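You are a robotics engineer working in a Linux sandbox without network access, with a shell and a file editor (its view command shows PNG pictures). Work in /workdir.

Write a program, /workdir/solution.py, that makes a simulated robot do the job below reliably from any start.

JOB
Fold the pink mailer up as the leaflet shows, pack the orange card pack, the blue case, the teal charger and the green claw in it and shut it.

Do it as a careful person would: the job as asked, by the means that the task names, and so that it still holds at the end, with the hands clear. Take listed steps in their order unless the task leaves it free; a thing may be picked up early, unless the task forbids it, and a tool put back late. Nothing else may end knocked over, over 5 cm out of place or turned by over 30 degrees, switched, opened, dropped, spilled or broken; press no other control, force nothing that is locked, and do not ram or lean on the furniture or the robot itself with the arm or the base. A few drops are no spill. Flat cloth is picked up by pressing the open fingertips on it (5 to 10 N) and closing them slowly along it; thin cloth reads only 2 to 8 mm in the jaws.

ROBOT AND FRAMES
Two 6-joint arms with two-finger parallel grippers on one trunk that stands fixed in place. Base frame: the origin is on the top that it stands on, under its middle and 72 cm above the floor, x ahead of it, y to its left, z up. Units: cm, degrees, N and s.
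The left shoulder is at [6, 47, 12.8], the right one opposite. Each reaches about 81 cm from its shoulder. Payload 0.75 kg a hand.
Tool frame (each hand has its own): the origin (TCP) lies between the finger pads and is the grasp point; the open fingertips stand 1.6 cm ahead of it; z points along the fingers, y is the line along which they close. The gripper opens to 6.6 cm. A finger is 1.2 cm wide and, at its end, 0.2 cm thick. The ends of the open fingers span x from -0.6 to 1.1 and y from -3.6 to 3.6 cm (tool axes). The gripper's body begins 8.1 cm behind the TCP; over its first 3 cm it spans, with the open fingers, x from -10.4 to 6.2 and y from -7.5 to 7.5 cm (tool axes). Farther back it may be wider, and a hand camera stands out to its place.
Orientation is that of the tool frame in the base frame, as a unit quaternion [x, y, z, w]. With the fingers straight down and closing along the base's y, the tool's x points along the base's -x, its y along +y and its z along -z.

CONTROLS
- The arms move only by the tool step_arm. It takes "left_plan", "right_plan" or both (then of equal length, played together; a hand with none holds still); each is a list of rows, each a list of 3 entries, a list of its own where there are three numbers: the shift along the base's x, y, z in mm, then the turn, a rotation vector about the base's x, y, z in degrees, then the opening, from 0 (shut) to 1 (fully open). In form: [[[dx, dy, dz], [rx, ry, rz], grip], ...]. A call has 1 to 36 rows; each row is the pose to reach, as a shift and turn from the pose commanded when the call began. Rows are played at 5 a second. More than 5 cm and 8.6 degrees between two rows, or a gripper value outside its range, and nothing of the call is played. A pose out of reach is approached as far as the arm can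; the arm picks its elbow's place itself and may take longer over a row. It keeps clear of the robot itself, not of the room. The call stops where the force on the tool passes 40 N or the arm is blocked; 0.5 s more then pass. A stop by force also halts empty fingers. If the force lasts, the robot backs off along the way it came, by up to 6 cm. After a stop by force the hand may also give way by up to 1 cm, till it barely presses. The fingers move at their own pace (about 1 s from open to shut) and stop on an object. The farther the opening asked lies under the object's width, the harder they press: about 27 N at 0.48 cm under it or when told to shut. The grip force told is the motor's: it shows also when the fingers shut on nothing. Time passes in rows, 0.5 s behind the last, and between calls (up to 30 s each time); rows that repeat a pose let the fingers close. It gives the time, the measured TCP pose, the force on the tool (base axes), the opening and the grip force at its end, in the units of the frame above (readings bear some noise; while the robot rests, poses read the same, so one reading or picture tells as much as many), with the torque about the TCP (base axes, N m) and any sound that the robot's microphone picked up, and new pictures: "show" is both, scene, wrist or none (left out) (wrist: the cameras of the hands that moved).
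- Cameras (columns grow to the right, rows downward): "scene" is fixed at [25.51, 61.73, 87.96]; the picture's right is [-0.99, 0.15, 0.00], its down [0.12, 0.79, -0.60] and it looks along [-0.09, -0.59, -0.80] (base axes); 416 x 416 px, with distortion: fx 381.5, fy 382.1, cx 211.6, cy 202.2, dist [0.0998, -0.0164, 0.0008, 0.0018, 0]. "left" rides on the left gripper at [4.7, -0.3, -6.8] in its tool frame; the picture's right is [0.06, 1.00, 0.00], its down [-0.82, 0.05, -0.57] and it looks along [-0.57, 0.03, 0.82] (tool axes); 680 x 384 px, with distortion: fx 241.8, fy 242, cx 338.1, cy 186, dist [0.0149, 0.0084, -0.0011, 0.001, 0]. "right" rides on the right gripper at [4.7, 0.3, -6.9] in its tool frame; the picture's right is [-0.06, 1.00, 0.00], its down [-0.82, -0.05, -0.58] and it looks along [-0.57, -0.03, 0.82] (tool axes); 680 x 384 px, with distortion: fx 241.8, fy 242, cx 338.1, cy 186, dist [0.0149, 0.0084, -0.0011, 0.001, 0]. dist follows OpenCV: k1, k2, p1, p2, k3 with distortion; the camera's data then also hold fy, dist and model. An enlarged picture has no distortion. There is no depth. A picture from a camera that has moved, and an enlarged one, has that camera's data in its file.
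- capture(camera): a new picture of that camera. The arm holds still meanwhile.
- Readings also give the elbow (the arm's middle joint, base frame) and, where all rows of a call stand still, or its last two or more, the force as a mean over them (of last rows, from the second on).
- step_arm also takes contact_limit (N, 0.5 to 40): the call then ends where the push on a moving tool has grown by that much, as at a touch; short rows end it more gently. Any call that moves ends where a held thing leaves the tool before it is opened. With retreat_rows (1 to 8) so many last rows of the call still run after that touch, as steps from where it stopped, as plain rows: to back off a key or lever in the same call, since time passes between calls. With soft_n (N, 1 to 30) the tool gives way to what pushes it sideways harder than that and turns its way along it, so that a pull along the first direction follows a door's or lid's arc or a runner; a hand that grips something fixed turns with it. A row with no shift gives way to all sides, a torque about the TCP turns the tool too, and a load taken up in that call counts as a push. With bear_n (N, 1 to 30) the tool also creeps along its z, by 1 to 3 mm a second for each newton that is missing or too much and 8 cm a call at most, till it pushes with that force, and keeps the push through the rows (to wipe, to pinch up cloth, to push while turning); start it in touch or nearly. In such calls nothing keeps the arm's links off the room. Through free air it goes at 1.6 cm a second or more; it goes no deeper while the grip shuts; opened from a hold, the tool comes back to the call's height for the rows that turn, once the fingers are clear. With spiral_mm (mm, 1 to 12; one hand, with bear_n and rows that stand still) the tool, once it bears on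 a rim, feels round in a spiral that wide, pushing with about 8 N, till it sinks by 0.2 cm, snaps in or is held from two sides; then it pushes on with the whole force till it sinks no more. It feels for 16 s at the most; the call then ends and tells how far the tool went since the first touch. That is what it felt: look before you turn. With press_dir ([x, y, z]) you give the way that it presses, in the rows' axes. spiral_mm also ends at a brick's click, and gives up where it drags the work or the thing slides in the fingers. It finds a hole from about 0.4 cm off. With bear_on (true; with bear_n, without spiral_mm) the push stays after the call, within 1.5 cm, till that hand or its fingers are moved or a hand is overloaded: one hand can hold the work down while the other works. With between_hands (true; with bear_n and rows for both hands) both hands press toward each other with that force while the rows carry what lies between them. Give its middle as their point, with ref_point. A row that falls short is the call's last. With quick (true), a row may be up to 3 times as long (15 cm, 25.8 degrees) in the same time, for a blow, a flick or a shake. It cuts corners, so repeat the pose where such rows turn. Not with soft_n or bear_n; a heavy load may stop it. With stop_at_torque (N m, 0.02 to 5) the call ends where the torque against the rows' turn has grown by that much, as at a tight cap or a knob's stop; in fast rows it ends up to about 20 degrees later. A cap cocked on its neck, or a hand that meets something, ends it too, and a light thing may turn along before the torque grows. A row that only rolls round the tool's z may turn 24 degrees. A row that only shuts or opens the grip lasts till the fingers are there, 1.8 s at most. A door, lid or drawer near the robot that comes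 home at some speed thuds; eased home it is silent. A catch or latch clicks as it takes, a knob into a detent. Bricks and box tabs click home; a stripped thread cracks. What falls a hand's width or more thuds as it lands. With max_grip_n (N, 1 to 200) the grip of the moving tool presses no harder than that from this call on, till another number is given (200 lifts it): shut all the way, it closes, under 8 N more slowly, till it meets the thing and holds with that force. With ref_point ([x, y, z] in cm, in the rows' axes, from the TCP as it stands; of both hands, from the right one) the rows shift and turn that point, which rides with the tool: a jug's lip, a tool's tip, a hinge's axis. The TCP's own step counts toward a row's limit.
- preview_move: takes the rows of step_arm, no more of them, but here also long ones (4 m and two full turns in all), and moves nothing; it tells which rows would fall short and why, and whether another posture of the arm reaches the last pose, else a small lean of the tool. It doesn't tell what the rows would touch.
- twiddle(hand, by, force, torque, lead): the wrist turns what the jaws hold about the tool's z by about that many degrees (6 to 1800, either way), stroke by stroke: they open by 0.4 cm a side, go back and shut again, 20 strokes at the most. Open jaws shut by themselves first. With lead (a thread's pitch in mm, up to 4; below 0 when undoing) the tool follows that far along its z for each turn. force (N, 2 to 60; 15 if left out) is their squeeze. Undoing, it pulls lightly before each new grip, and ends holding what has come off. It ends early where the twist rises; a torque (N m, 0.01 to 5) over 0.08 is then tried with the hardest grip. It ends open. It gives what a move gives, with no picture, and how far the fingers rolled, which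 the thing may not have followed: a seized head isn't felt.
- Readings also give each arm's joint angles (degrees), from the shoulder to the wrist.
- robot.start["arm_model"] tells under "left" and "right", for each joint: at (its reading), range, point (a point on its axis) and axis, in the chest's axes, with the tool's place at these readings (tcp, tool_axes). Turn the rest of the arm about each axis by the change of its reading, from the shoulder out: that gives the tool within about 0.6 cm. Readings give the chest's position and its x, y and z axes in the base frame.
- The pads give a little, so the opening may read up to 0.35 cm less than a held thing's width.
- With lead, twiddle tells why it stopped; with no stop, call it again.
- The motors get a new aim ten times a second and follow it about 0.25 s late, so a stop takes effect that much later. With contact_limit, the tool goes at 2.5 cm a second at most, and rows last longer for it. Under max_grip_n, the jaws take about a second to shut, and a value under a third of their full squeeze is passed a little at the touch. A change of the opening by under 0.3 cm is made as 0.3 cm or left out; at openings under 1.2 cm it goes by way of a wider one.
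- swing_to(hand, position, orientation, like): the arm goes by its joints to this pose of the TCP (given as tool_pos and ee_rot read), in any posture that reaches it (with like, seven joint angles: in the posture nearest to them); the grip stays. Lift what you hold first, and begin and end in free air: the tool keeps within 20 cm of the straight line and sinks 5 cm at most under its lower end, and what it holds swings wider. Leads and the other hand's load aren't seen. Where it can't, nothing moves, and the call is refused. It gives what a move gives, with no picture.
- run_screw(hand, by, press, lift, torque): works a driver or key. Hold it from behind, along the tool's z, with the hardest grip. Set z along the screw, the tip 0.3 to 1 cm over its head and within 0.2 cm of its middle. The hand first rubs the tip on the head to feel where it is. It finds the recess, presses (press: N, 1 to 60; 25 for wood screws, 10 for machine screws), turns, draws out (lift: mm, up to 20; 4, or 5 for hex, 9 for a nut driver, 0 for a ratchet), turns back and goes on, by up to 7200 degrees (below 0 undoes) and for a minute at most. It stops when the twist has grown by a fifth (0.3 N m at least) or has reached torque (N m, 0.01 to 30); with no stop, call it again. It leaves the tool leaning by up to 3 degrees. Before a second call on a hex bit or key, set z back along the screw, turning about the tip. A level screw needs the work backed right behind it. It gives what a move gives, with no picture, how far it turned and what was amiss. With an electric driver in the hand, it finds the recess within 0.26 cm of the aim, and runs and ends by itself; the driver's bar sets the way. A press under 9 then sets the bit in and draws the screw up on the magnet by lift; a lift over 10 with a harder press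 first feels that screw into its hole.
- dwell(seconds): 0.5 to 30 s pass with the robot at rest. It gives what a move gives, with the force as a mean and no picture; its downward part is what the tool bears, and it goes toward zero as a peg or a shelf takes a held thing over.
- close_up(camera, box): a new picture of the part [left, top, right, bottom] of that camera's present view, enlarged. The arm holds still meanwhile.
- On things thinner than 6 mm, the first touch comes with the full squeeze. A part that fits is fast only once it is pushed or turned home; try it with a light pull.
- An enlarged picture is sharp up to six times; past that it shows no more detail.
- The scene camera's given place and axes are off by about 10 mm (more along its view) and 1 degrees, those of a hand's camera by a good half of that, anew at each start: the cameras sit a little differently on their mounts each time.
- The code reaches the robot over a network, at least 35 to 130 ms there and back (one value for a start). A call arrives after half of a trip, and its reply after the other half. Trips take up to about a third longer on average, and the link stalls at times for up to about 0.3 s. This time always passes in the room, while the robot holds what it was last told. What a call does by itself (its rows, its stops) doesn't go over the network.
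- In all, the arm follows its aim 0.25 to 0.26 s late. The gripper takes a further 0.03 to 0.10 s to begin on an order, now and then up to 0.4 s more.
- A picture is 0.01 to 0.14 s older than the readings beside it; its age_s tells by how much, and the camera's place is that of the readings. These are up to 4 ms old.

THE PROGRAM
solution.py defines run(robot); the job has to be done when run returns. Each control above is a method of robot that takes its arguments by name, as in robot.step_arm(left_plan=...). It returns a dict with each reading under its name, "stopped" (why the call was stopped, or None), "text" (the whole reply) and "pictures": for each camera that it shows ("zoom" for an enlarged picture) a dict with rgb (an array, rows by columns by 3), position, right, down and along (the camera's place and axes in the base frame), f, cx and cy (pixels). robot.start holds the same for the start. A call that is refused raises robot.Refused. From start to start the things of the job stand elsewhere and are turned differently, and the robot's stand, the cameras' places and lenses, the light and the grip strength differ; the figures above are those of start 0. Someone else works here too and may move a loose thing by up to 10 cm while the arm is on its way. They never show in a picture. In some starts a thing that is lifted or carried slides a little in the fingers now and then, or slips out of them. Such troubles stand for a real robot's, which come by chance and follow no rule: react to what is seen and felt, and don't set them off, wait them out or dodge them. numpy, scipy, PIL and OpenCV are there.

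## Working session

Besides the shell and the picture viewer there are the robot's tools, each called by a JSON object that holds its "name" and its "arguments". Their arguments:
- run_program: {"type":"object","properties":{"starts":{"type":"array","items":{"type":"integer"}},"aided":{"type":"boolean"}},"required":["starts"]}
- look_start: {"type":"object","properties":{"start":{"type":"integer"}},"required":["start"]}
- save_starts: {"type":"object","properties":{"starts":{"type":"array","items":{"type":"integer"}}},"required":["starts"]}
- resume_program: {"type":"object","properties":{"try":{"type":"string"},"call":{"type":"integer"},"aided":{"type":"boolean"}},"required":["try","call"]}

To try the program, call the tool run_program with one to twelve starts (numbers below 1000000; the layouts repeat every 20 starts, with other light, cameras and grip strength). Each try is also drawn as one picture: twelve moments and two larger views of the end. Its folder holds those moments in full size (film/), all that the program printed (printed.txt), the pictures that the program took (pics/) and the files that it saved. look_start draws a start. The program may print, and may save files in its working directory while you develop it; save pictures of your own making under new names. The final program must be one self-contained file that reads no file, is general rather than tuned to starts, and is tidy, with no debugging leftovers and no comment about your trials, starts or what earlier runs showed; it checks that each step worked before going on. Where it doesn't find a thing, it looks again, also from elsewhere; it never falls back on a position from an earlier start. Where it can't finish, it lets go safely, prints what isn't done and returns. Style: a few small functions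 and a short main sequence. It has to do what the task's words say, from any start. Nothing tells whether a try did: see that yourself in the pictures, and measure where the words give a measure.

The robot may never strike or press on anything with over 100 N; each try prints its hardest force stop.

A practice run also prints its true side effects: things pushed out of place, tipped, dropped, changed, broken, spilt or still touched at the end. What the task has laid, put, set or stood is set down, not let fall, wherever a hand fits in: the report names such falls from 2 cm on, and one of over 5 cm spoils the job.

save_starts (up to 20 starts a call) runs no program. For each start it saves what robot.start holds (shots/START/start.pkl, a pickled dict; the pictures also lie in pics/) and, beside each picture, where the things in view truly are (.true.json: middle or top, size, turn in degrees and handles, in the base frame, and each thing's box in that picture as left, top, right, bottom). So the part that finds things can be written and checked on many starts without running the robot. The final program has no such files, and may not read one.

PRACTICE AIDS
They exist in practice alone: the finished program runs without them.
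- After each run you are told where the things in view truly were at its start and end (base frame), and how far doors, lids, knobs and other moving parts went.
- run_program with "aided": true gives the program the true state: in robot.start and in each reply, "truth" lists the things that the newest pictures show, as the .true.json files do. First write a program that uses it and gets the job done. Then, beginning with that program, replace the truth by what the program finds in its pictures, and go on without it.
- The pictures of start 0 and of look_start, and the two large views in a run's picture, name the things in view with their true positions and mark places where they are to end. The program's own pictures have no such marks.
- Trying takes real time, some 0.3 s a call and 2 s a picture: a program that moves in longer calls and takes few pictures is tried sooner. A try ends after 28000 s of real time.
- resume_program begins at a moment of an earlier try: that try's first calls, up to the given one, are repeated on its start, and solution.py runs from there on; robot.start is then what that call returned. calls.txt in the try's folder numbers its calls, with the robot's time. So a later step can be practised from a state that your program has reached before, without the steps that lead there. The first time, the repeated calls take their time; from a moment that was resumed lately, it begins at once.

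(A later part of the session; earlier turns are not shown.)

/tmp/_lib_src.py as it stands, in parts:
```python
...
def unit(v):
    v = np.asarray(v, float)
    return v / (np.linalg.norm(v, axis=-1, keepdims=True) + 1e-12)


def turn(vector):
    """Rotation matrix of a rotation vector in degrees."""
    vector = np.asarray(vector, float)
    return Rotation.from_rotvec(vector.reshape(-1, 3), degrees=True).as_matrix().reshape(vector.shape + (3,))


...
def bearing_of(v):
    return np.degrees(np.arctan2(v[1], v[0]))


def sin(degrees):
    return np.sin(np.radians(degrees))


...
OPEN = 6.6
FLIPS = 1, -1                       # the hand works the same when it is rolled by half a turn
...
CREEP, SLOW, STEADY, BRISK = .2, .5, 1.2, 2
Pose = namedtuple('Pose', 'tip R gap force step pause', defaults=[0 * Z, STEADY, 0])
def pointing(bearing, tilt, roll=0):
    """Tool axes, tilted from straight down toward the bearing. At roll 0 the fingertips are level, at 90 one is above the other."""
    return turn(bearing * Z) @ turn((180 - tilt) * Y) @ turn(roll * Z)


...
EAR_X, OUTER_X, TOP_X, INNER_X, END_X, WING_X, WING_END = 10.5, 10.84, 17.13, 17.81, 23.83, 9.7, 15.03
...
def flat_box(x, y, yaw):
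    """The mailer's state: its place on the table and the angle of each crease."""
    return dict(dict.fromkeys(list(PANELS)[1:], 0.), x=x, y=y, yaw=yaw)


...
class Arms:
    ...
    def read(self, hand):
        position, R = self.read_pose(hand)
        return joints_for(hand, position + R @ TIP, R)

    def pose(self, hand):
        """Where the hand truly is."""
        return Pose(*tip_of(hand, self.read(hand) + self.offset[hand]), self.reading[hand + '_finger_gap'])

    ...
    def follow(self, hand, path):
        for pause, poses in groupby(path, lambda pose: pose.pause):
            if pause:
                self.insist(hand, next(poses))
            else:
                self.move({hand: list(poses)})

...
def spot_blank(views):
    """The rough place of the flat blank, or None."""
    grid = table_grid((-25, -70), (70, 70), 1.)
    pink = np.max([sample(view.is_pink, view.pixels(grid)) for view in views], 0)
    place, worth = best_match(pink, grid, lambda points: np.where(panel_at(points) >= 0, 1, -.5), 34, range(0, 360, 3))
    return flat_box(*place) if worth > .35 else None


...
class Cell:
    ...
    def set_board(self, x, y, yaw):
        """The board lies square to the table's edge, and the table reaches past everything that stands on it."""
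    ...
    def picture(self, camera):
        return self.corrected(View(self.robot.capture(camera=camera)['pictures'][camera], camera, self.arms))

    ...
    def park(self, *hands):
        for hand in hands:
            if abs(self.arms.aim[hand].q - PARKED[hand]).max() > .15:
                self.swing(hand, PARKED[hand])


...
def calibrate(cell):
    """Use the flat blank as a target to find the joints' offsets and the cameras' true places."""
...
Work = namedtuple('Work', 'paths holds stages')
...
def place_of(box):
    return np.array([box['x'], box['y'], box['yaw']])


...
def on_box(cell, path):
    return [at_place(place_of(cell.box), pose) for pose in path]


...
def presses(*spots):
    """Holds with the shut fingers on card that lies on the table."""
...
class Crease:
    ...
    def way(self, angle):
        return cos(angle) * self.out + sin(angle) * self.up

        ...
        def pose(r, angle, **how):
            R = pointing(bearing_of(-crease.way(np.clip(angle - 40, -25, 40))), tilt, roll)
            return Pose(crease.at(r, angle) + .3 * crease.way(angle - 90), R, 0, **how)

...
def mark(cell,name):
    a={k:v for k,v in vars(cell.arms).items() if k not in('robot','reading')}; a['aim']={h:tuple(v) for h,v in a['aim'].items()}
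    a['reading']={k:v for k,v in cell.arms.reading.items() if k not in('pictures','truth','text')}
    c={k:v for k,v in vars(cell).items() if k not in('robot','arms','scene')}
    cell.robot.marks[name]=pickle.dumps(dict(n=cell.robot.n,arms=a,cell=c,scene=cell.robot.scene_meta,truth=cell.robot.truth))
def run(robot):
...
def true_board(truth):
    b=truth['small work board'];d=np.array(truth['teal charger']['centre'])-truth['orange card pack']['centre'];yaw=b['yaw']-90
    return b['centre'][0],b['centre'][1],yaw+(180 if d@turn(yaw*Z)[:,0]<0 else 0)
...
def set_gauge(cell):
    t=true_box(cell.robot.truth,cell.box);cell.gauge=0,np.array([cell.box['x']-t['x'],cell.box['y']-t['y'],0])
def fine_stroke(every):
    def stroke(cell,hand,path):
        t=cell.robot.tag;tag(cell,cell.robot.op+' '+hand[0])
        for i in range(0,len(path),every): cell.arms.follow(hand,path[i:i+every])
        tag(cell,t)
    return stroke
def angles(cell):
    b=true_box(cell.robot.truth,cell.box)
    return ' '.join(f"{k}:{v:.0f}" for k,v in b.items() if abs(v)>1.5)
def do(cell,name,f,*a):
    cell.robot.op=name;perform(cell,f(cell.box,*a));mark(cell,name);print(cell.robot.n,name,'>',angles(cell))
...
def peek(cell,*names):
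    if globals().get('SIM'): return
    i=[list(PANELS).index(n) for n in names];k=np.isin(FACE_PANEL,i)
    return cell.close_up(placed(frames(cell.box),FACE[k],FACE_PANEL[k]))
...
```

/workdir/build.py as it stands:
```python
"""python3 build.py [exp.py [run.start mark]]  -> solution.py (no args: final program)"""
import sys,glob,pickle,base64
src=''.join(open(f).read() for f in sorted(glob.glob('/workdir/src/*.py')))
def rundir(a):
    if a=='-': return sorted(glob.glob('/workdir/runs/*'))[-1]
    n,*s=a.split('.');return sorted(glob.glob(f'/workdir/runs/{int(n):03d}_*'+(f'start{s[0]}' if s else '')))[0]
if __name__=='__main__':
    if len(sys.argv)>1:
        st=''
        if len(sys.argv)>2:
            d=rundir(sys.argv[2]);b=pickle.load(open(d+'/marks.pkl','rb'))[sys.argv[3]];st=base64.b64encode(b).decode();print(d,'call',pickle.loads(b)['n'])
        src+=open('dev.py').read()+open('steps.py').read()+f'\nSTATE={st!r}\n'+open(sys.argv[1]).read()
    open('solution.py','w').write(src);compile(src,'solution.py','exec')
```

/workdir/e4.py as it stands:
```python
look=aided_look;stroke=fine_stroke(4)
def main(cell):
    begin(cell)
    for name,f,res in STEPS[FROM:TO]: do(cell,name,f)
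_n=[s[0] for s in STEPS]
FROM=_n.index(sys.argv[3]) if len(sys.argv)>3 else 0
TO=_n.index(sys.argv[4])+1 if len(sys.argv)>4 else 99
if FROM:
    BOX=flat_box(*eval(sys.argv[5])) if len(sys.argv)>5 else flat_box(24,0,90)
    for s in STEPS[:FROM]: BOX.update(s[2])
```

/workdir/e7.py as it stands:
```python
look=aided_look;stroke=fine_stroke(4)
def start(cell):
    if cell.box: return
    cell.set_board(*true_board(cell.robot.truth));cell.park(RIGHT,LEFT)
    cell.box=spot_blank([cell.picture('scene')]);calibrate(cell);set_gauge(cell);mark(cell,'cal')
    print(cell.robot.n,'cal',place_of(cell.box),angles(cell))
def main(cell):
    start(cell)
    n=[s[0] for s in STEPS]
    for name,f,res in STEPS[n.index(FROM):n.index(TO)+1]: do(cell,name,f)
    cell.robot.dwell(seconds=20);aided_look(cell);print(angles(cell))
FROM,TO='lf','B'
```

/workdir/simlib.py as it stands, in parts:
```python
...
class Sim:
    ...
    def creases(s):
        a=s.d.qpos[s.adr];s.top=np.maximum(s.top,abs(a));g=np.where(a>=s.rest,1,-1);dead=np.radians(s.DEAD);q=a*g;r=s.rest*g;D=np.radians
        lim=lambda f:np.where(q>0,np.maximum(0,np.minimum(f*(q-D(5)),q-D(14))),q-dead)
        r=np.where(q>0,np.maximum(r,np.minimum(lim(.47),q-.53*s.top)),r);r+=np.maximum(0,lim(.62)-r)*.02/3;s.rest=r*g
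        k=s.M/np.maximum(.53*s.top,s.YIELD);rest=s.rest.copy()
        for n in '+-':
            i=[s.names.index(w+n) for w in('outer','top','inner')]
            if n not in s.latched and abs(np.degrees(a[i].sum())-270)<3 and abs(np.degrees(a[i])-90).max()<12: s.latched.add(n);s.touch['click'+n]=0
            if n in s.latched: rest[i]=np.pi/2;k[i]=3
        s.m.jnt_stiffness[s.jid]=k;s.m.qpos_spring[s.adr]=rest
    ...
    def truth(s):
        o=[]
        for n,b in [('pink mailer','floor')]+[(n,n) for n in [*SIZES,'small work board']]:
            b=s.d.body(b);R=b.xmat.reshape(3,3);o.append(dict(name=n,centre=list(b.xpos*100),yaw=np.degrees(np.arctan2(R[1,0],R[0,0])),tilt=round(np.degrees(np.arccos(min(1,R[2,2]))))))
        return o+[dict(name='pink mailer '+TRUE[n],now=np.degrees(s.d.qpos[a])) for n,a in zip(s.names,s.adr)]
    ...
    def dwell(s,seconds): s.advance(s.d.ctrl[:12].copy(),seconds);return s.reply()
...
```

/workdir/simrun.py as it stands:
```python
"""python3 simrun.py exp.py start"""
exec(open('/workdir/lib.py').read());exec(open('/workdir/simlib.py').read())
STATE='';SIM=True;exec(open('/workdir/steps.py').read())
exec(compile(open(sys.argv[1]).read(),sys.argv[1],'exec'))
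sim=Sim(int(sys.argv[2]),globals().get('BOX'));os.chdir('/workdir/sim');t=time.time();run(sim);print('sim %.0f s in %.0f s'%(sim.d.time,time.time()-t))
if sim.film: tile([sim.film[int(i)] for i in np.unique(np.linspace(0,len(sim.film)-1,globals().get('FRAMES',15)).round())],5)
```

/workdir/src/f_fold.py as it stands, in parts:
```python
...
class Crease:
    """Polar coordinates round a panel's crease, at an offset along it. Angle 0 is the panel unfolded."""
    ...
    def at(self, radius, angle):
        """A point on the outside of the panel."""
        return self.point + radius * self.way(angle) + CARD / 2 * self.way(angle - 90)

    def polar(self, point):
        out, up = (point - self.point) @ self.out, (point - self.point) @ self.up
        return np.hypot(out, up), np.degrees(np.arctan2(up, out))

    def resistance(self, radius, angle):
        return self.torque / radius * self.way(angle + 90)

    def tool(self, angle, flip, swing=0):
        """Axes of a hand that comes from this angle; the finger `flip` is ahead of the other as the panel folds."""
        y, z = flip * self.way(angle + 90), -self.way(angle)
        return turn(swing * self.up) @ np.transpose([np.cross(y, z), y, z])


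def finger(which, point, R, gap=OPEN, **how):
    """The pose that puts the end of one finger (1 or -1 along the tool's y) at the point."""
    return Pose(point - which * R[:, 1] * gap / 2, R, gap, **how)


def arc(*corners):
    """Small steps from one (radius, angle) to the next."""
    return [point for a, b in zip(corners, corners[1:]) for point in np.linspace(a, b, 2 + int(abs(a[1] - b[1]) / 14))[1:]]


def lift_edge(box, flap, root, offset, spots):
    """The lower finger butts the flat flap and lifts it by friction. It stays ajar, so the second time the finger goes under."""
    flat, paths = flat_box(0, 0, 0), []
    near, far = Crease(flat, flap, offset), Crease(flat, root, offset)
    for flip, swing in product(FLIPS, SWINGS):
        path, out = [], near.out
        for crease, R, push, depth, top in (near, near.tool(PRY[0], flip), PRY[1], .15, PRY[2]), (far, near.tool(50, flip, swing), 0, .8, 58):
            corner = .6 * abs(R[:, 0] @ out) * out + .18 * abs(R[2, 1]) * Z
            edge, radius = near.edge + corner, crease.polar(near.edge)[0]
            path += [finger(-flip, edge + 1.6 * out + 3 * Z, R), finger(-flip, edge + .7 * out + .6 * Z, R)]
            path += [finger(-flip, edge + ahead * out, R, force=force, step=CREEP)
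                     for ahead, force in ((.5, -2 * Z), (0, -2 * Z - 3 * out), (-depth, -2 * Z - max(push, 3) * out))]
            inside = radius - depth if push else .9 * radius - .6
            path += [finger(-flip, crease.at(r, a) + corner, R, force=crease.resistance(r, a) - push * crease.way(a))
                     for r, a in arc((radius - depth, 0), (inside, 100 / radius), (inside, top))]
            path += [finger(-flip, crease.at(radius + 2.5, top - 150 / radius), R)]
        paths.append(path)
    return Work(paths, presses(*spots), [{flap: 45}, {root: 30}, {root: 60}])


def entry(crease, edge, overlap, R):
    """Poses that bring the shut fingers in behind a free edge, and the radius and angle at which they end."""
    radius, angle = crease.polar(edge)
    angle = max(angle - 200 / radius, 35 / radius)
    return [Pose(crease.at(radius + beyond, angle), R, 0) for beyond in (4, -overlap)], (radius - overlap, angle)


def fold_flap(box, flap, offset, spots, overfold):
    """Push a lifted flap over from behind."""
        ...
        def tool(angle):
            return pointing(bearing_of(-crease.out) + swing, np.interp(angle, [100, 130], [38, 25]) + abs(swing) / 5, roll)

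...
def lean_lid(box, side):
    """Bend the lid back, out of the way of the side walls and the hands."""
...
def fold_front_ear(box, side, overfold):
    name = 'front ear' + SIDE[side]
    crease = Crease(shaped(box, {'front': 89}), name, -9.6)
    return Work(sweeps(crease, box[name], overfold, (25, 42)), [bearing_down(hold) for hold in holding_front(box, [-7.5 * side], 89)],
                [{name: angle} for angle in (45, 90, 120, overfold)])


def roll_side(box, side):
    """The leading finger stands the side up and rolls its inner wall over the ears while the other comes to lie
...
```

```bash
cd /workdir
python3 - <<'E'
p='/workdir/src/f_fold.py';s=open(p).read()
a=s.index('def lift_edge');b=s.index('def entry')
s=s[:a]+'''def lift_edge(spot, out, height, root, offset, holds):
    """The lower finger butts a flat edge and flicks it up by friction. It stays ajar, so the second time the finger goes under."""
    crease, out, paths = Crease(flat_box(0, 0, 0), root, offset), unit(out), []
    radius = crease.polar([*spot, 0])[0] if root != 'front' else crease.length
    for flip, steep in product(FLIPS, (52, 68)):
        def butt(R, depth, push):
            edge = np.array([*spot, .18 * abs(R[2, 1])])
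            return ([finger(-flip, edge + 1.6 * out + 3 * Z, R), finger(-flip, edge + .6 * out + .6 * Z, R)]
                    + [finger(-flip, edge + ahead * out, R, force=force, step=CREEP)
                       for ahead, force in ((.4, -4 * Z), (0, -3 * Z - 5 * out), (-depth, -Z - push * out))])

        R = pointing(bearing_of(-out), 90 - steep, -90 * flip)
        path = butt(R, .15, 8)
        path += [Pose(path[-1].tip + height * Z - height ** 2 / 12 * out, R, OPEN, -8 * out, height + 1),
                 Pose(path[-1].tip + height * Z + 1.5 * out, R, OPEN, step=BRISK)]
        R, inside = pointing(bearing_of(-out), 38, -90 * flip), .9 * radius - .4
        path += butt(R, .9, 4)
        path += [finger(-flip, crease.at(r, a), R, force=crease.resistance(r, a))
                 for r, a in arc((inside, 0), (inside, 40 / radius), (inside, 58))]
        paths.append(path + [finger(-flip, crease.at(radius + 2.5, 58 - 150 / radius), R)])
    return Work(paths, presses(*holds), [{root: 30}, {root: 60}])


'''+s[b:]
open(p,'w').write(s)
E
cat > steps.py <<'E'
STEPS=[('lf',lambda b:lift_edge((15.3,-11.89),[.48,-.88,0],3,'front',9,[(8.3,1),(7,3.5)]),dict(front=25)),('F',lambda b:fold_flap(b,'front',2.5,[(2.5,2),(-3,2),(7,2)],150),dict(front=88))]
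for s,n in (1,'+'),(-1,'-'):
    STEPS+=[('lb'+n,lambda b,n=n,s=s:lift_edge((16.69*s,9.2),s*X,3.8,'back ear'+n,9.2,[(-3*s,9.2),(2*s,9.2)]),{'back ear'+n:25}),
            ('be'+n,lambda b,n=n,s=s:fold_flap(b,'back ear'+n,9.2,[(-3*s,9.2),(-5*s,1),(-5*s,17)],150),{'back ear'+n:88})]
STEPS+=[('B',raise_back,dict(back=40))]
for s,n in (1,'+'),(-1,'-'): STEPS+=[('fe'+n,lambda b,s=s:fold_front_ear(b,s,147),{'front ear'+n:88})]
STEPS+=[('lean',lambda b:lean_lid(b,1),dict(back=50,lid=-20))]
for s,n in (1,'+'),(-1,'-'):
    STEPS+=[('l'+n,lambda b,n=n,s=s:lift_edge((END_X*s,0),s*X,3.8,'outer'+n,0,[(0,0),(-4*s,0)]),{'outer'+n:22,'top'+n:17}),('R'+n,lambda b,s=s:roll_side(b,s),{'outer'+n:90,'top'+n:90,'inner'+n:90,'back':86})]
E
python3 - <<'E'
exec(open('/workdir/lib.py').read())
c=Crease(flat_box(0,0,0),'front')
for flip in FLIPS: print(abs(c.tool(52,flip)-pointing(90,38,-90*flip)).max(),abs(c.tool(52,flip)-pointing(90,38,90*flip)).max())
E
sed -i 's/DEAD=6/DEAD=2/; s/r+=np.maximum(0,lim(.62)-r)\*.02\/3/r+=np.maximum(0,lim(.62)-r)*.02\/3*((q>0)|(q-r>D(12)))/' simlib.py
```

```text
2.0 3.3306690738754696e-16
2.0 3.97018141386312e-16
```

```bash
cd /workdir && sed -i 's/-90 \* flip/90 * flip/g; s/path += butt(R, .9, 4)/path += butt(R, .6, 4)/; s|arc((inside, 0), (inside, 40 / radius), (inside, 58))|arc((radius, 0), (radius - .6, 15 / radius), (inside, 120 / radius), (inside, 58))|' src/f_fold.py && cat > e9.py <<'E'
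look=aided_look;stroke=fine_stroke(globals().get('EVERY',4))
def start(cell):
    if cell.box: return
    cell.set_board(*true_board(cell.robot.truth));cell.park(RIGHT,LEFT)
    cell.box=spot_blank([cell.picture('scene')]);calibrate(cell);set_gauge(cell);mark(cell,'cal')
    print(cell.robot.n,'cal',place_of(cell.box),angles(cell))
def main(cell):
    start(cell)
    n=[s[0] for s in STEPS]
    for name,f,res in STEPS[n.index(FROM):n.index(TO)+1]: do(cell,name,f)
E
cat > go.sh <<'E'
#!/bin/bash
# go.sh FROM TO [run.start mark] ; env EVERY
(echo "FROM,TO,EVERY='$1','$2',${EVERY:-4}"; cat /workdir/e9.py) > /workdir/e7.py; cd /workdir; python3 build.py e7.py $3 $4
E
chmod +x go.sh; python3 simrun.py e4.py 10 lf F; EVERY=2 ./go.sh lf F 22.10 cal
```

```text
   plan [ 24.  -6. 107.] left [2] hold [7.  3.5] [ 0.15 -0.09 -0.98] 0.8s
   plan [ 23.92  -5.99 105.8 ] left [2] hold [7.  3.5] [-0.15 -0.09 -0.98] 0.8s
22 lf > front:25 front ear+:9 x:23 y:-6 yaw:103
   plan [ 23.41  -6.49 102.52] left [4] hold [-3.  2.] [-0.   -0.47 -0.88] 1.2s
43 F > front:87 front ear+:-5 front ear-:-5 x:23 y:-7 yaw:103
sim 85 s in 16 s
/workdir/runs/022_start10 call 63
```

{"name": "resume_program", "arguments": {"try": "022_start10", "call": 63, "aided": true}}

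```text
start 10: the program ran to its end; ended at 203 s after 54 calls; force stops 0; side effects: none; picture: runs/025_start10/film.png
truly, at the start (base frame, cm): pink mailer middle [20.0, -2.3, 0.2], turned 107.0 degrees; orange card pack middle [7.5, 32.5, 1.6], turned 94.0 degrees; pink mailer inside top [19.6, -2.4, 0.3], turned 107.0 degrees; blue case middle [16.1, 32.9, 1.6], turned 84.0 degrees; teal charger middle [30.9, 32.7, 1.7], turned 170.0 degrees; green claw middle [23.5, 32.0, 2.4], turned 98.0 degrees; small work board middle [19.0, 32.5, 0.3], turned 90.0 degrees; pink mailer left inner wall middle [26.0, -22.3, 0.2], turned to 0.0 degrees (shut 90.0, open 0.0); pink mailer left wall top middle [25.0, -19.0, 0.2], turned to 0.0 degrees (shut 90.0, open 0.0); pink mailer right inner wall middle [13.9, 17.7, 0.2], turned to 0.0 degrees (shut 90.0, open 0.0); pink mailer left outer wall middle [24.0, -15.7, 0.2], turned to 0.0 degrees (shut 90.0, open 0.0); pink mailer right front ear middle [25.3, 13.4, 0.2], turned to -0.0 degrees (shut 90.0, open 0.0); pink mailer left front ear middle [33.1, -12.4, 0.2], turned to -0.0 degrees (shut 90.0, open 0.0); pink mailer right wall top middle [14.9, 14.4, 0.2], turned to 0.0 degrees (shut 90.0, open 0.0); pink mailer left back ear middle [14.6, -18.0, 0.2], turned to 0.0 degrees (shut 90.0, open 0.0); pink mailer right outer wall middle [15.9, 11.1, 0.2], turned to 0.0 degrees (shut 90.0, open 0.0)
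truly, at the end (base frame, cm): pink mailer middle [24.3, -6.4, 0.2], turned 106.0 degrees; orange card pack middle [7.5, 32.5, 1.6], turned 94.0 degrees; pink mailer inside top [23.9, -6.5, 0.3], turned 106.0 degrees; blue case middle [16.1, 32.9, 1.6], turned 84.0 degrees; teal charger middle [30.9, 32.7, 1.7], turned 170.0 degrees; green claw middle [23.5, 32.0, 2.4], turned 98.0 degrees; pink mailer right outer wall middle [20.5, 7.1, 0.2], turned to 0.0 degrees (shut 90.0, open 0.0); pink mailer left back ear middle [18.6, -22.0, 0.2], turned to 0.0 degrees (shut 90.0, open 0.0); pink mailer right wall top middle [19.5, 10.5, 0.2], turned to -0.0 degrees (shut 90.0, open 0.0); pink mailer right inner wall middle [18.6, 13.8, 0.2], turned to -0.0 degrees (shut 90.0, open 0.0); pink mailer left outer wall middle [28.0, -19.9, 0.2], turned to 0.1 degrees (shut 90.0, open 0.0); pink mailer right back ear middle [11.3, 4.0, 0.2], turned to 0.0 degrees (shut 90.0, open 0.0); pink mailer back wall middle [14.8, -9.0, 0.2], turned to -0.0 degrees (shut 90.0, open 0.0); pink mailer right front ear middle [29.9, 9.2, 0.2], turned to 0.0 degrees (shut 90.0, open 0.0); pink mailer left wall top middle [29.0, -23.2, 0.2], turned to -0.0 degrees (shut 90.0, open 0.0); pink mailer left lid wing middle [8.6, -23.3, 0.2], turned to 0.1 degrees (shut 90.0, open 0.0)
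truly, parts that move: pink mailer left inner wall turns from 90 (shut) to 0 (open) degrees: 0 at the start, 0 to 0 on the way, -0 at the end; pink mailer left wall top turns from 90 (shut) to 0 (open) degrees: 0 at the start, 0 to 0 on the way, -0 at the end; pink mailer right inner wall turns from 90 (shut) to 0 (open) degrees: 0 at the start, 0 to 0 on the way, -0 at the end; pink mailer left outer wall turns from 90 (shut) to 0 (open) degrees: 0 at the start, 0 to 0.1 on the way, 0.1 at the end; pink mailer right front ear turns from 90 (shut) to 0 (open) degrees: -0 at the start, -0 to 0.6 on the way, 0 at the end; pink mailer left front ear turns from 90 (shut) to 0 (open) degrees: -0 at the start, -0 to 0.1 on the way, 0.1 at the end; pink mailer right wall top turns from 90 (shut) to 0 (open) degrees: 0 at the start, 0 to 0 on the way, -0 at the end; pink mailer left back ear turns from 90 (shut) to 0 (open) degrees: 0 at the start, 0 to 0 on the way, 0 at the end
91 lf > x:24 y:-6 yaw:106
117 F > x:24 y:-6 yaw:106
```

```bash
cd /workdir; python3 sh.py - lrt | cut -c1-200
```

```text
77 lf l  |l 14.7 -9.9 2.0 e 0.2 -0.1 -0.1 F -1 -4 12 g6.5|r 7.3 3.8 0.3 e 0.1 0.2 -0.0 F 12 -7 18 g0.0  M24.5 -6.1 106
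78 lf l  |l 14.4 -9.3 2.1 e 0.1 0.1 -0.1 F 1 -11 6 g6.6|r 7.3 3.8 0.3 e -0.0 0.3 -0.0 F 8 -5 21 g0.0  M24.4 -6.2 106
79 lf l  |l 14.9 -10.8 5.1 e -0.1 -0.0 -0.0 F 9 7 0 g6.6|r 7.3 3.9 0.3 e -0.0 0.3 -0.0 F 6 -3 20 g0.0  M24.4 -6.2 106
80 lf l  |l 14.6 -10.2 2.8 e -0.0 -0.1 0.0 F -0 -2 4 g6.6|r 7.3 3.9 0.3 e -0.0 0.3 -0.0 F 8 -3 19 g0.0  M24.4 -6.2 106
81 lf l  |l 14.5 -9.7 2.1 e 0.1 -0.2 -0.1 F 6 -8 13 g6.6|r 7.3 3.9 0.3 e -0.0 0.3 -0.0 F 6 -4 17 g0.0  M24.4 -6.2 106
82 lf l  |l 7.9 -10.1 2.7 e -0.2 0.1 0.4 F 12 8 2 g6.6|r 7.3 3.8 0.3 e -0.0 0.3 0.0 F 6 -3 19 g0.0  M24.3 -6.3 106
83 lf l  |l 7.9 -9.2 4.4 e -0.3 0.3 0.7 F -13 -7 -5 g6.6|r 7.3 3.8 0.3 e -0.0 0.3 0.0 F 5 -2 20 g0.0  M24.3 -6.3 106
84 lf l  |l 7.9 -7.7 6.3 e -0.2 0.6 0.5 F -12 -8 -3 g6.6|r 7.3 3.8 0.3 e -0.0 0.3 0.0 F 5 -4 19 g0.0  M24.3 -6.3 106
85 lf l  |l 8.1 -11.8 7.1 e -0.0 0.0 0.1 F 12 9 -1 g6.6|r 7.3 3.8 0.3 e -0.0 0.3 0.0 F 4 -3 19 g0.0  M24.3 -6.3 106
96 F l  |l 2.4 -10.9 2.3 e -0.4 0.4 0.6 F -12 -7 -5 g0.0|r -2.7 2.1 0.3 e 0.1 -0.0 -0.1 F 4 -2 16 g0.0  M24.3 -6.3 106
97 F l  |l 2.5 -9.2 4.0 e -0.2 0.9 0.4 F -12 -7 -5 g0.0|r -2.7 2.2 0.3 e 0.1 -0.0 -0.1 F 4 -4 19 g0.0  M24.3 -6.3 106
98 F l  |l 2.7 -7.2 5.1 e -0.0 0.9 0.2 F -12 -8 -4 g0.0|r -2.7 2.1 0.3 e 0.1 -0.0 -0.1 F 4 -3 17 g0.0  M24.3 -6.3 106
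99 F l  |l 2.8 -4.8 5.0 e 0.1 0.9 -0.1 F -12 -7 -4 g0.0|r -2.7 2.1 0.3 e 0.1 -0.0 -0.1 F 4 -3 17 g0.0  M24.3 -6.3 106
100 F l  |l 2.8 -2.9 3.8 e 0.1 0.7 -0.3 F 11 3 2 g0.0|r -2.7 2.2 0.3 e 0.0 -0.0 -0.1 F 4 -2 17 g0.0  M24.3 -6.3 106
101 F l  |l 3.3 -1.7 2.0 e 0.5 0.5 -0.8 F -3 -2 4 g0.0|r -2.7 2.2 0.3 e 0.0 -0.0 -0.1 F 3 -2 17 g0.0  M24.3 -6.3 106
102 F l  |l 3.2 -1.8 1.9 e 0.5 0.5 -0.8 F 7 2 0 g0.0|r -2.7 2.2 0.3 e 0.0 -0.0 -0.1 F 3 -2 16 g0.0  M24.3 -6.3 106
103 F l  |l 3.2 -1.8 2.0 e 0.5 0.5 -0.8 F 7 2 0 g0.0|r -2.7 2.2 0.3 e 0.0 -0.0 -0.1 F 3 -3 17 g0.0  M24.3 -6.3 106
104 F l  |l 3.2 -1.8 2.0 e 0.5 0.4 -0.8 F 6 1 -0 g0.0|r -2.7 2.1 0.3 e 0.1 -0.0 -0.1 F 4 -1 17 g0.0  M24.3 -6.3 106
105 F l  |l 3.2 -1.8 2.0 e 0.5 0.4 -0.8 F 5 3 0 g0.0|r -2.7 2.1 0.3 e 0.1 -0.0 -0.1 F 4 -2 17 g0.0  M24.3 -6.3 106
106 F l  |l 3.2 -1.8 2.0 e 0.4 0.4 -0.8 F 4 1 1 g0.0|r -2.7 2.1 0.3 e 0.1 -0.0 -0.1 F 3 -3 17 g0.0  M24.3 -6.3 106
107 F l  |l 3.2 -1.8 2.0 e 0.4 0.4 -0.8 F 5 1 2 g0.0|r -2.7 2.1 0.3 e 0.1 -0.0 -0.1 F 3 -2 16 g0.0  M24.3 -6.3 106
108 F l  |l 3.2 -1.8 2.0 e 0.4 0.4 -0.8 F 4 1 1 g0.0|r -2.7 2.1 0.3 e 0.1 -0.0 -0.1 F 3 -2 16 g0.0  M24.3 -6.3 106
109 F l  |l 3.2 -1.8 2.0 e 0.4 0.4 -0.8 F 3 0 0 g0.0|r -2.7 2.1 0.3 e 0.1 -0.0 -0.1 F 3 -2 18 g0.0  M24.3 -6.3 106
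110 F l  |l 2.8 -4.2 4.5 e 0.1 -0.0 -0.0 F -0 1 -6 g0.0|r -2.7 2.2 0.3 e 0.0 -0.0 -0.1 F 3 -2 17 g0.0  M24.3 -6.3 106
111 F l  |l 2.9 -11.8 7.5 e 0.1 -0.1 0.0 F 11 8 0 g0.0|r -2.7 2.2 0.3 e 0.0 -0.0 -0.1 F 2 -2 18 g0.0  M24.3 -6.3 106
```

```bash
cd /workdir && ls runs | tr '\n' ' '; python3 sh.py 20 lrt2 | cut -c1-170 | head -24
```

```text
002_start1 003_start8 004_start8 005_start10 006_start10 007_start10 007_start15 007_start2 008_start10 009_start10 010_start10 010_start35 011_start10 012_start10 013_start10 014_start10 015_start19 016_start10 016_start19 016_start5 017_start10 018_start10 019_start10 020_start10 021_start10 022_start10 022_start19 022_start5 023_start10 024_start10 025_start10 131 front l  |l 2.46 -10.41 2.17 e 0.18 0.01 -0.07 F -13 -18 0 g6.6|r 3.33 2.67 0.49 e 0.11 0.15 -0.02 F 5 -2 22 g0.0  M25.0 -2.4 106
132 front l  |l 2.25 -7.55 5.18 e 0.29 1.43 -0.72 F -17 -9 -3 g6.6|r 3.28 2.56 0.49 e 0.20 0.35 -0.02 F 4 -0 20 g0.0 fr3 M24.7 -2.3 107
133 front l  |l 1.94 -11.62 6.72 e 0.03 -0.16 0.18 F 14 10 -0 g6.6|r 3.28 2.56 0.49 e 0.20 0.36 -0.02 F 4 0 20 g0.0 fr3 M24.7 -2.3 107
141 front l  |l 2.28 -9.66 2.18 e 0.07 0.84 -0.06 F -7 -9 -2 g6.6|r 3.36 2.68 0.47 e 0.14 0.24 -0.04 F 9 -5 20 g0.0 fr9 M24.7 -2.4 107
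142 front l  |l 2.57 -8.12 4.84 e 0.38 0.74 -1.06 F -18 -13 -6 g6.6|r 3.36 2.60 0.46 e 0.17 0.25 -0.05 F 9 -3 20 g0.0 fr39 M24.6 -2.4 107
143 front l  |l 2.14 -11.36 6.55 e -0.03 -0.03 0.01 F 14 10 -1 g6.6|r 3.35 2.63 0.46 e 0.16 0.29 -0.05 F 6 -2 21 g0.0 fr15 M24.6 -2.4 107
151 f  |l 3.44 -10.84 2.10 e 0.19 -0.17 -0.14 F 5 -0 8 g6.5|r -5.80 3.54 0.64 e -0.06 -0.05 -0.00 F 2 -3 20 g0.0 fr15 M24.6 -2.5 107
152 f  |l 3.47 -10.65 2.11 e 0.21 -0.68 -0.13 F -13 -11 0 g6.6|r -5.80 3.54 0.64 e -0.06 -0.05 -0.00 F 1 -1 21 g0.0 fr15 M24.6 -2.5 107
153 f  |l 3.44 -9.78 3.44 e 0.18 -0.15 -0.21 F -9 -6 -7 g6.6|r -5.80 3.54 0.64 e -0.06 -0.05 -0.00 F 2 -1 21 g0.0 fr19 M24.6 -2.5 107
154 f  |l 3.46 -9.28 4.56 e 0.20 -0.32 -0.33 F -16 -11 -6 g6.6|r -5.80 3.54 0.64 e -0.06 -0.05 -0.00 F 2 -0 22 g0.0 fr30 M24.6 -2.5 107
155 f  |l 3.46 -7.67 6.41 e 0.31 -0.96 -0.39 F -14 -15 -4 g6.6|r -5.90 3.51 0.64 e -0.03 -0.02 -0.00 F 2 -0 21 g0.0 fr52 M24.5 -2.4 107
156 f  |l 3.18 -5.26 7.39 e 0.09 -0.94 0.01 F -12 -12 -1 g6.6|r -5.83 3.62 0.63 e -0.03 -0.01 -0.01 F 2 -1 20 g0.0 fr80 M24.5 -2.4 108
157 f  |l 3.14 -2.56 7.15 e -0.01 -0.60 0.41 F -14 -9 2 g6.6|r -5.84 3.62 0.64 e -0.04 -0.01 -0.00 F 2 0 20 g0.0 fr110 M24.5 -2.4 108
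158 f  |l 3.04 -0.67 5.82 e -0.15 -0.41 0.74 F -0 -3 11 g6.5|r -5.84 3.62 0.63 e -0.04 -0.01 -0.02 F 2 -1 20 g0.0 fr136 fe+-2 fe--2 M24.5 -2.4 108
159 f  |l 2.79 -0.44 5.02 e -0.42 -0.86 2.16 F 2 -8 26 g6.5|r -5.84 3.62 0.63 e -0.04 -0.01 -0.02 F 2 -0 20 g0.0 fr145 fe+-20 fe--20 M24.5 -2.4 108
160 f  |l 2.82 -0.19 4.69 e -0.39 -0.62 1.82 F 8 -2 22 g6.4|r -5.84 3.62 0.63 e -0.04 -0.01 -0.02 F 2 -0 20 g0.0 fr150 fe+-37 fe--37 M24.5 -2.4 108
162 f  |l 3.00 -0.36 5.31 e -0.19 -0.55 0.42 F -2 -2 -6 g6.6|r -5.84 3.62 0.63 e -0.04 -0.01 -0.02 F 1 -0 21 g0.0 fr143 fe+-23 fe--23 M24.5 -2.4 108
163 f  |l 3.20 -1.33 6.98 e 0.03 -0.34 0.08 F -0 -2 -7 g6.6|r -5.84 3.62 0.64 e -0.04 -0.01 -0.01 F 1 0 20 g0.0 fr122 fe+-21 fe--21 M24.5 -2.4 108
164 f  |l 3.15 -3.10 8.78 e 0.03 -0.08 -0.01 F 4 2 -4 g6.6|r -5.84 3.62 0.64 e -0.04 -0.01 -0.01 F 1 1 20 g0.0 fr80 fe+-21 fe--21 M24.5 -2.4 108
165 f  |l 3.15 -4.99 11.47 e 0.07 -0.06 0.11 F 8 6 -3 g6.6|r -5.84 3.62 0.64 e -0.04 -0.01 -0.01 F 1 0 20 g0.0 fr79 fe+-21 fe--21 M24.5 -2.4 108
167 wait  |l 3.10 -5.06 11.64 e 0.02 -0.13 0.29 F 5 4 -2 g6.6|r -5.84 3.62 0.64 e -0.04 -0.01 -0.01 F -0 0 20 g0.0 fr79 fe+-21 fe--21 M24.5 -2.4 108
168 wait  |l 3.06 -5.15 11.71 e -0.02 -0.22 0.36 F 2 1 -1 g6.6|r -5.85 3.62 0.64 e -0.04 -0.01 -0.00 F 1 1 20 g0.0 fr79 fe+-21 fe--21 M24.5 -2.4 108
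169 again  |l 3.14 0.30 4.33 e -0.07 -0.12 1.46 F 6 -2 21 g6.4|r -5.85 3.63 0.63 e -0.05 -0.00 -0.02 F 2 -1 20 g0.0 fr156 fe+-58 fe--58 M24.5 -2.4 108
170 again  |l 3.25 0.45 3.94 e -0.05 0.05 1.07 F 5 -1 20 g6.4|r -5.78 3.59 0.63 e -0.07 -0.01 -0.01 F 1 1 19 g0.0 fr161 fe+-78 fe--78 M24.5 -2.5 108
```

```bash
cd /workdir && cat > e8.py <<'E'
look=aided_look
def main(cell):
    w,flip=cell.w
    c=Crease(flat_box(0,0,0),'front',2.5);out=c.out
    peek(cell,'front')
    def ang(): return cell.robot.truth['pink mailer front wall']['now']
    for elev,push in TRIALS:
        R=c.tool(elev,flip);corner=.18*abs(R[2,1])*Z;edge=c.edge+corner
        P=[finger(-flip,edge+1.6*out+3*Z,R),finger(-flip,edge+.7*out+.6*Z,R)]+[finger(-flip,edge+a*out,R,force=f,step=CREEP) for a,f in((.5,-4*Z),(0,-3*Z-5*out),(-.15,-1*Z-push*out))]
        cell.arms.follow(w,on_box(cell,P));Rb=turn(cell.box['yaw']*Z);p0=cell.arms.pose(w).tip@Rb;o=f'{elev} {push}:'
        def note():
            p=cell.arms.pose(w).tip@Rb-p0;return ' (%.2f %.2f|%.2f)'%(p[1],p[2],6.3*sin(ang()))
        for a in 1,3,5,7,9,12,15:
            cell.arms.follow(w,on_box(cell,[finger(-flip,c.at(6.15,a)+corner,R,force=c.resistance(6,a)*a/14-push*c.way(a))]));o+=note()
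            if a in(3,7): cell.arms.reading=cell.robot.dwell(seconds=2);o+=' w'+note()
            if a>4 and ang()<.5: break
        cell.arms.follow(w,on_box(cell,[finger(-flip,c.at(6.15,a)+corner+.5*Z,R),finger(-flip,c.at(8,24),R)]));print(o,ang())
        if ang()>.9: break
TRIALS=[(88,8),(72,8),(55,8),(40,8),(55,5),(55,12)]
E
python3 build.py e8.py 24.10 held
```

```text
/workdir/runs/024_start10 call 76
```

{"name": "resume_program", "arguments": {"try": "024_start10", "call": 76, "aided": true}}

```text
start 10: the program ran to its end; ended at 221 s after 58 calls; force stops 0; side effects: odds mailer is still touched; picture: runs/026_start10/film.png
truly, at the start (base frame, cm): pink mailer middle [20.0, -2.3, 0.2], turned 107.0 degrees; orange card pack middle [7.5, 32.5, 1.6], turned 94.0 degrees; pink mailer inside top [19.6, -2.4, 0.3], turned 107.0 degrees; blue case middle [16.1, 32.9, 1.6], turned 84.0 degrees; teal charger middle [30.9, 32.7, 1.7], turned 170.0 degrees; green claw middle [23.5, 32.0, 2.4], turned 98.0 degrees; small work board middle [19.0, 32.5, 0.3], turned 90.0 degrees; pink mailer left inner wall middle [26.0, -22.3, 0.2], turned to 0.0 degrees (shut 90.0, open 0.0); pink mailer left wall top middle [25.0, -19.0, 0.2], turned to 0.0 degrees (shut 90.0, open 0.0); pink mailer right inner wall middle [13.9, 17.7, 0.2], turned to 0.0 degrees (shut 90.0, open 0.0); pink mailer left outer wall middle [24.0, -15.7, 0.2], turned to 0.0 degrees (shut 90.0, open 0.0); pink mailer right front ear middle [25.3, 13.4, 0.2], turned to -0.0 degrees (shut 90.0, open 0.0); pink mailer left front ear middle [33.1, -12.4, 0.2], turned to -0.0 degrees (shut 90.0, open 0.0); pink mailer right wall top middle [14.9, 14.4, 0.2], turned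 to 0.0 degrees (shut 90.0, open 0.0); pink mailer left back ear middle [14.6, -18.0, 0.2], turned to 0.0 degrees (shut 90.0, open 0.0); pink mailer right outer wall middle [15.9, 11.1, 0.2], turned to 0.0 degrees (shut 90.0, open 0.0)
truly, at the end (base frame, cm): pink mailer middle [23.7, -1.9, 0.2], turned 108.0 degrees; orange card pack middle [7.5, 32.5, 1.6], turned 94.0 degrees; pink mailer inside top [23.3, -2.0, 0.3], turned 108.0 degrees; blue case middle [16.1, 32.9, 1.6], turned 84.0 degrees; teal charger middle [30.9, 32.7, 1.7], turned 170.0 degrees; green claw middle [23.5, 32.0, 2.4], turned 98.0 degrees; pink mailer front wall middle [33.0, 1.1, 0.2], turned to 0.0 degrees (shut 90.0, open 0.0); pink mailer back wall middle [14.4, -5.0, 0.2], turned to 0.0 degrees (shut 90.0, open 0.0); pink mailer right outer wall middle [19.3, 11.4, 0.2], turned to 0.0 degrees (shut 90.0, open 0.0); pink mailer right back ear middle [10.3, 7.9, 0.2], turned to 0.1 degrees (shut 90.0, open 0.0); pink mailer right front ear middle [28.7, 13.9, 0.2], turned to 0.1 degrees (shut 90.0, open 0.0); pink mailer right wall top middle [18.2, 14.7, 0.2], turned to -0.0 degrees (shut 90.0, open 0.0); pink mailer left outer wall middle [28.1, -15.2, 0.2], turned to 0.1 degrees (shut 90.0, open 0.0); pink mailer lid middle [5.2, -8.0, 0.2], turned to -0.0 degrees (shut 90.0, open 0.0); pink mailer left front ear middle [37.1, -11.7, 0.2], turned to 0.1 degrees (shut 90.0, open 0.0); pink mailer left back ear middle [18.7, -17.7, 0.2], turned to 0.0 degrees (shut 90.0, open 0.0)
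truly, parts that move: pink mailer left inner wall turns from 90 (shut) to 0 (open) degrees: 0 at the start, 0 to 0 on the way, 0 at the end; pink mailer left wall top turns from 90 (shut) to 0 (open) degrees: 0 at the start, 0 to 0 on the way, 0 at the end; pink mailer right inner wall turns from 90 (shut) to 0 (open) degrees: 0 at the start, 0 to 0 on the way, -0 at the end; pink mailer left outer wall turns from 90 (shut) to 0 (open) degrees: 0 at the start, 0 to 0.2 on the way, 0.1 at the end; pink mailer right front ear turns from 90 (shut) to 0 (open) degrees: -0 at the start, -0 to 0.1 on the way, 0.1 at the end; pink mailer left front ear turns from 90 (shut) to 0 (open) degrees: -0 at the start, -0 to 0.1 on the way, 0.1 at the end; pink mailer right wall top turns from 90 (shut) to 0 (open) degrees: 0 at the start, 0 to 0 on the way, -0 at the end; pink mailer left back ear turns from 90 (shut) to 0 (open) degrees: 0 at the start, 0 to 0 on the way, 0 at the end
88 8: (0.02 0.00|-0.00) (0.15 0.03|0.02) w (0.16 0.16|0.13) (0.20 0.43|0.42) (0.23 0.71|0.67) w (0.27 0.85|0.78) (2.05 1.37|0.03) 0.3
72 8: (0.08 -0.01|0.03) (0.14 0.05|0.07) w (0.20 0.15|0.16) (0.23 0.59|0.59) (1.82 1.03|0.07) w (1.84 1.14|0.05) (1.87 1.42|0.05) (1.89 1.61|0.05) (2.04 1.98|0.05) 0.5
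55 8: (0.01 0.01|0.05) (0.06 0.46|0.24) w (0.07 0.56|0.37) (0.10 0.75|0.55) (0.12 0.86|0.65) w (0.12 0.95|0.78) (1.75 1.23|0.00) 0.0
40 8: (-0.02 0.22|0.34) (0.07 0.41|0.52) w (0.09 0.57|0.65) (0.06 0.63|0.71) (0.08 0.67|0.76) w (0.12 0.81|0.90) (0.12 0.86|0.96) (0.16 1.10|1.13) (1.62 1.98|0.00) 0.0
55 5: (0.02 0.07|0.00) (0.75 0.56|0.00) w (0.81 0.65|0.00) (0.80 0.91|0.00) 0.0
55 12: (0.02 0.02|0.01) (0.04 0.03|0.02) w (0.03 0.12|0.08) (0.09 0.49|0.29) (0.11 0.67|0.48) w (0.14 0.82|0.61) (0.15 0.86|0.66) (0.20 1.21|1.01) (0.26 1.49|1.29) 0.0
```

```bash
cd /workdir
python3 - <<'E'
p='/workdir/src/f_fold.py';s=open(p).read()
s=s.replace('''        path = butt(R, .15, 8)
        path += [Pose(path[-1].tip + height * Z - height ** 2 / 12 * out, R, OPEN, -8 * out, height + 1),
                 Pose(path[-1].tip + height * Z + 1.5 * out, R, OPEN, step=BRISK)]
''','''        path = butt(R, .15, 9)
        path += [Pose(path[-1].tip + h * Z - h * h / 12 * out, R, OPEN, Z - 9 * out, SLOW) for h in height * np.array([.3, .7, 1, 1, 1, 1])]
        path += [Pose(path[-1].tip + 2.5 * out, R, OPEN)]
''').replace('flicks it up','lifts it')
open(p,'w').write(s)
E
EVERY=2 ./go.sh lf F 22.10 cal
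```

```text
/workdir/runs/022_start10 call 63
```

{"name": "resume_program", "arguments": {"try": "022_start10", "call": 63, "aided": true}}

```text
start 10: the program ran to its end; ended at 206 s after 57 calls; force stops 0; side effects: none; picture: runs/027_start10/film.png
truly, at the start (base frame, cm): pink mailer middle [20.0, -2.3, 0.2], turned 107.0 degrees; orange card pack middle [7.5, 32.5, 1.6], turned 94.0 degrees; pink mailer inside top [19.6, -2.4, 0.3], turned 107.0 degrees; blue case middle [16.1, 32.9, 1.6], turned 84.0 degrees; teal charger middle [30.9, 32.7, 1.7], turned 170.0 degrees; green claw middle [23.5, 32.0, 2.4], turned 98.0 degrees; small work board middle [19.0, 32.5, 0.3], turned 90.0 degrees; pink mailer left inner wall middle [26.0, -22.3, 0.2], turned to 0.0 degrees (shut 90.0, open 0.0); pink mailer left wall top middle [25.0, -19.0, 0.2], turned to 0.0 degrees (shut 90.0, open 0.0); pink mailer right inner wall middle [13.9, 17.7, 0.2], turned to 0.0 degrees (shut 90.0, open 0.0); pink mailer left outer wall middle [24.0, -15.7, 0.2], turned to 0.0 degrees (shut 90.0, open 0.0); pink mailer right front ear middle [25.3, 13.4, 0.2], turned to -0.0 degrees (shut 90.0, open 0.0); pink mailer left front ear middle [33.1, -12.4, 0.2], turned to -0.0 degrees (shut 90.0, open 0.0); pink mailer right wall top middle [14.9, 14.4, 0.2], turned to 0.0 degrees (shut 90.0, open 0.0); pink mailer left back ear middle [14.6, -18.0, 0.2], turned to 0.0 degrees (shut 90.0, open 0.0); pink mailer right outer wall middle [15.9, 11.1, 0.2], turned to 0.0 degrees (shut 90.0, open 0.0)
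truly, at the end (base frame, cm): pink mailer middle [24.2, -6.4, 0.2], turned 106.0 degrees; orange card pack middle [7.5, 32.5, 1.6], turned 94.0 degrees; pink mailer inside top [23.8, -6.5, 0.3], turned 106.0 degrees; blue case middle [16.1, 32.9, 1.6], turned 84.0 degrees; teal charger middle [30.9, 32.7, 1.7], turned 170.0 degrees; green claw middle [23.5, 32.0, 2.4], turned 98.0 degrees; pink mailer right outer wall middle [20.4, 7.1, 0.2], turned to 0.0 degrees (shut 90.0, open 0.0); pink mailer left back ear middle [18.5, -22.0, 0.2], turned to 0.0 degrees (shut 90.0, open 0.0); pink mailer right wall top middle [19.5, 10.4, 0.2], turned to -0.0 degrees (shut 90.0, open 0.0); pink mailer right inner wall middle [18.5, 13.7, 0.2], turned to -0.0 degrees (shut 90.0, open 0.0); pink mailer left outer wall middle [28.0, -19.9, 0.2], turned to 0.1 degrees (shut 90.0, open 0.0); pink mailer right back ear middle [11.2, 3.9, 0.2], turned to 0.0 degrees (shut 90.0, open 0.0); pink mailer back wall middle [14.7, -9.1, 0.2], turned to 0.0 degrees (shut 90.0, open 0.0); pink mailer right front ear middle [29.9, 9.2, 0.2], turned to 0.0 degrees (shut 90.0, open 0.0); pink mailer left wall top middle [28.9, -23.2, 0.2], turned to -0.0 degrees (shut 90.0, open 0.0); pink mailer left lid wing middle [8.6, -23.3, 0.2], turned to 0.0 degrees (shut 90.0, open 0.0)
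truly, parts that move: pink mailer left inner wall turns from 90 (shut) to 0 (open) degrees: 0 at the start, 0 to 0 on the way, -0 at the end; pink mailer left wall top turns from 90 (shut) to 0 (open) degrees: 0 at the start, 0 to 0 on the way, -0 at the end; pink mailer right inner wall turns from 90 (shut) to 0 (open) degrees: 0 at the start, 0 to 0 on the way, -0 at the end; pink mailer left outer wall turns from 90 (shut) to 0 (open) degrees: 0 at the start, 0 to 0.1 on the way, 0.1 at the end; pink mailer right front ear turns from 90 (shut) to 0 (open) degrees: -0 at the start, -0 to 0.7 on the way, 0 at the end; pink mailer left front ear turns from 90 (shut) to 0 (open) degrees: -0 at the start, -0 to -0 on the way, 0 at the end; pink mailer right wall top turns from 90 (shut) to 0 (open) degrees: 0 at the start, 0 to 0 on the way, -0 at the end; pink mailer left back ear turns from 90 (shut) to 0 (open) degrees: 0 at the start, 0 to 0 on the way, 0 at the end
94 lf > x:24 y:-6 yaw:106
120 F > x:24 y:-6 yaw:106
```

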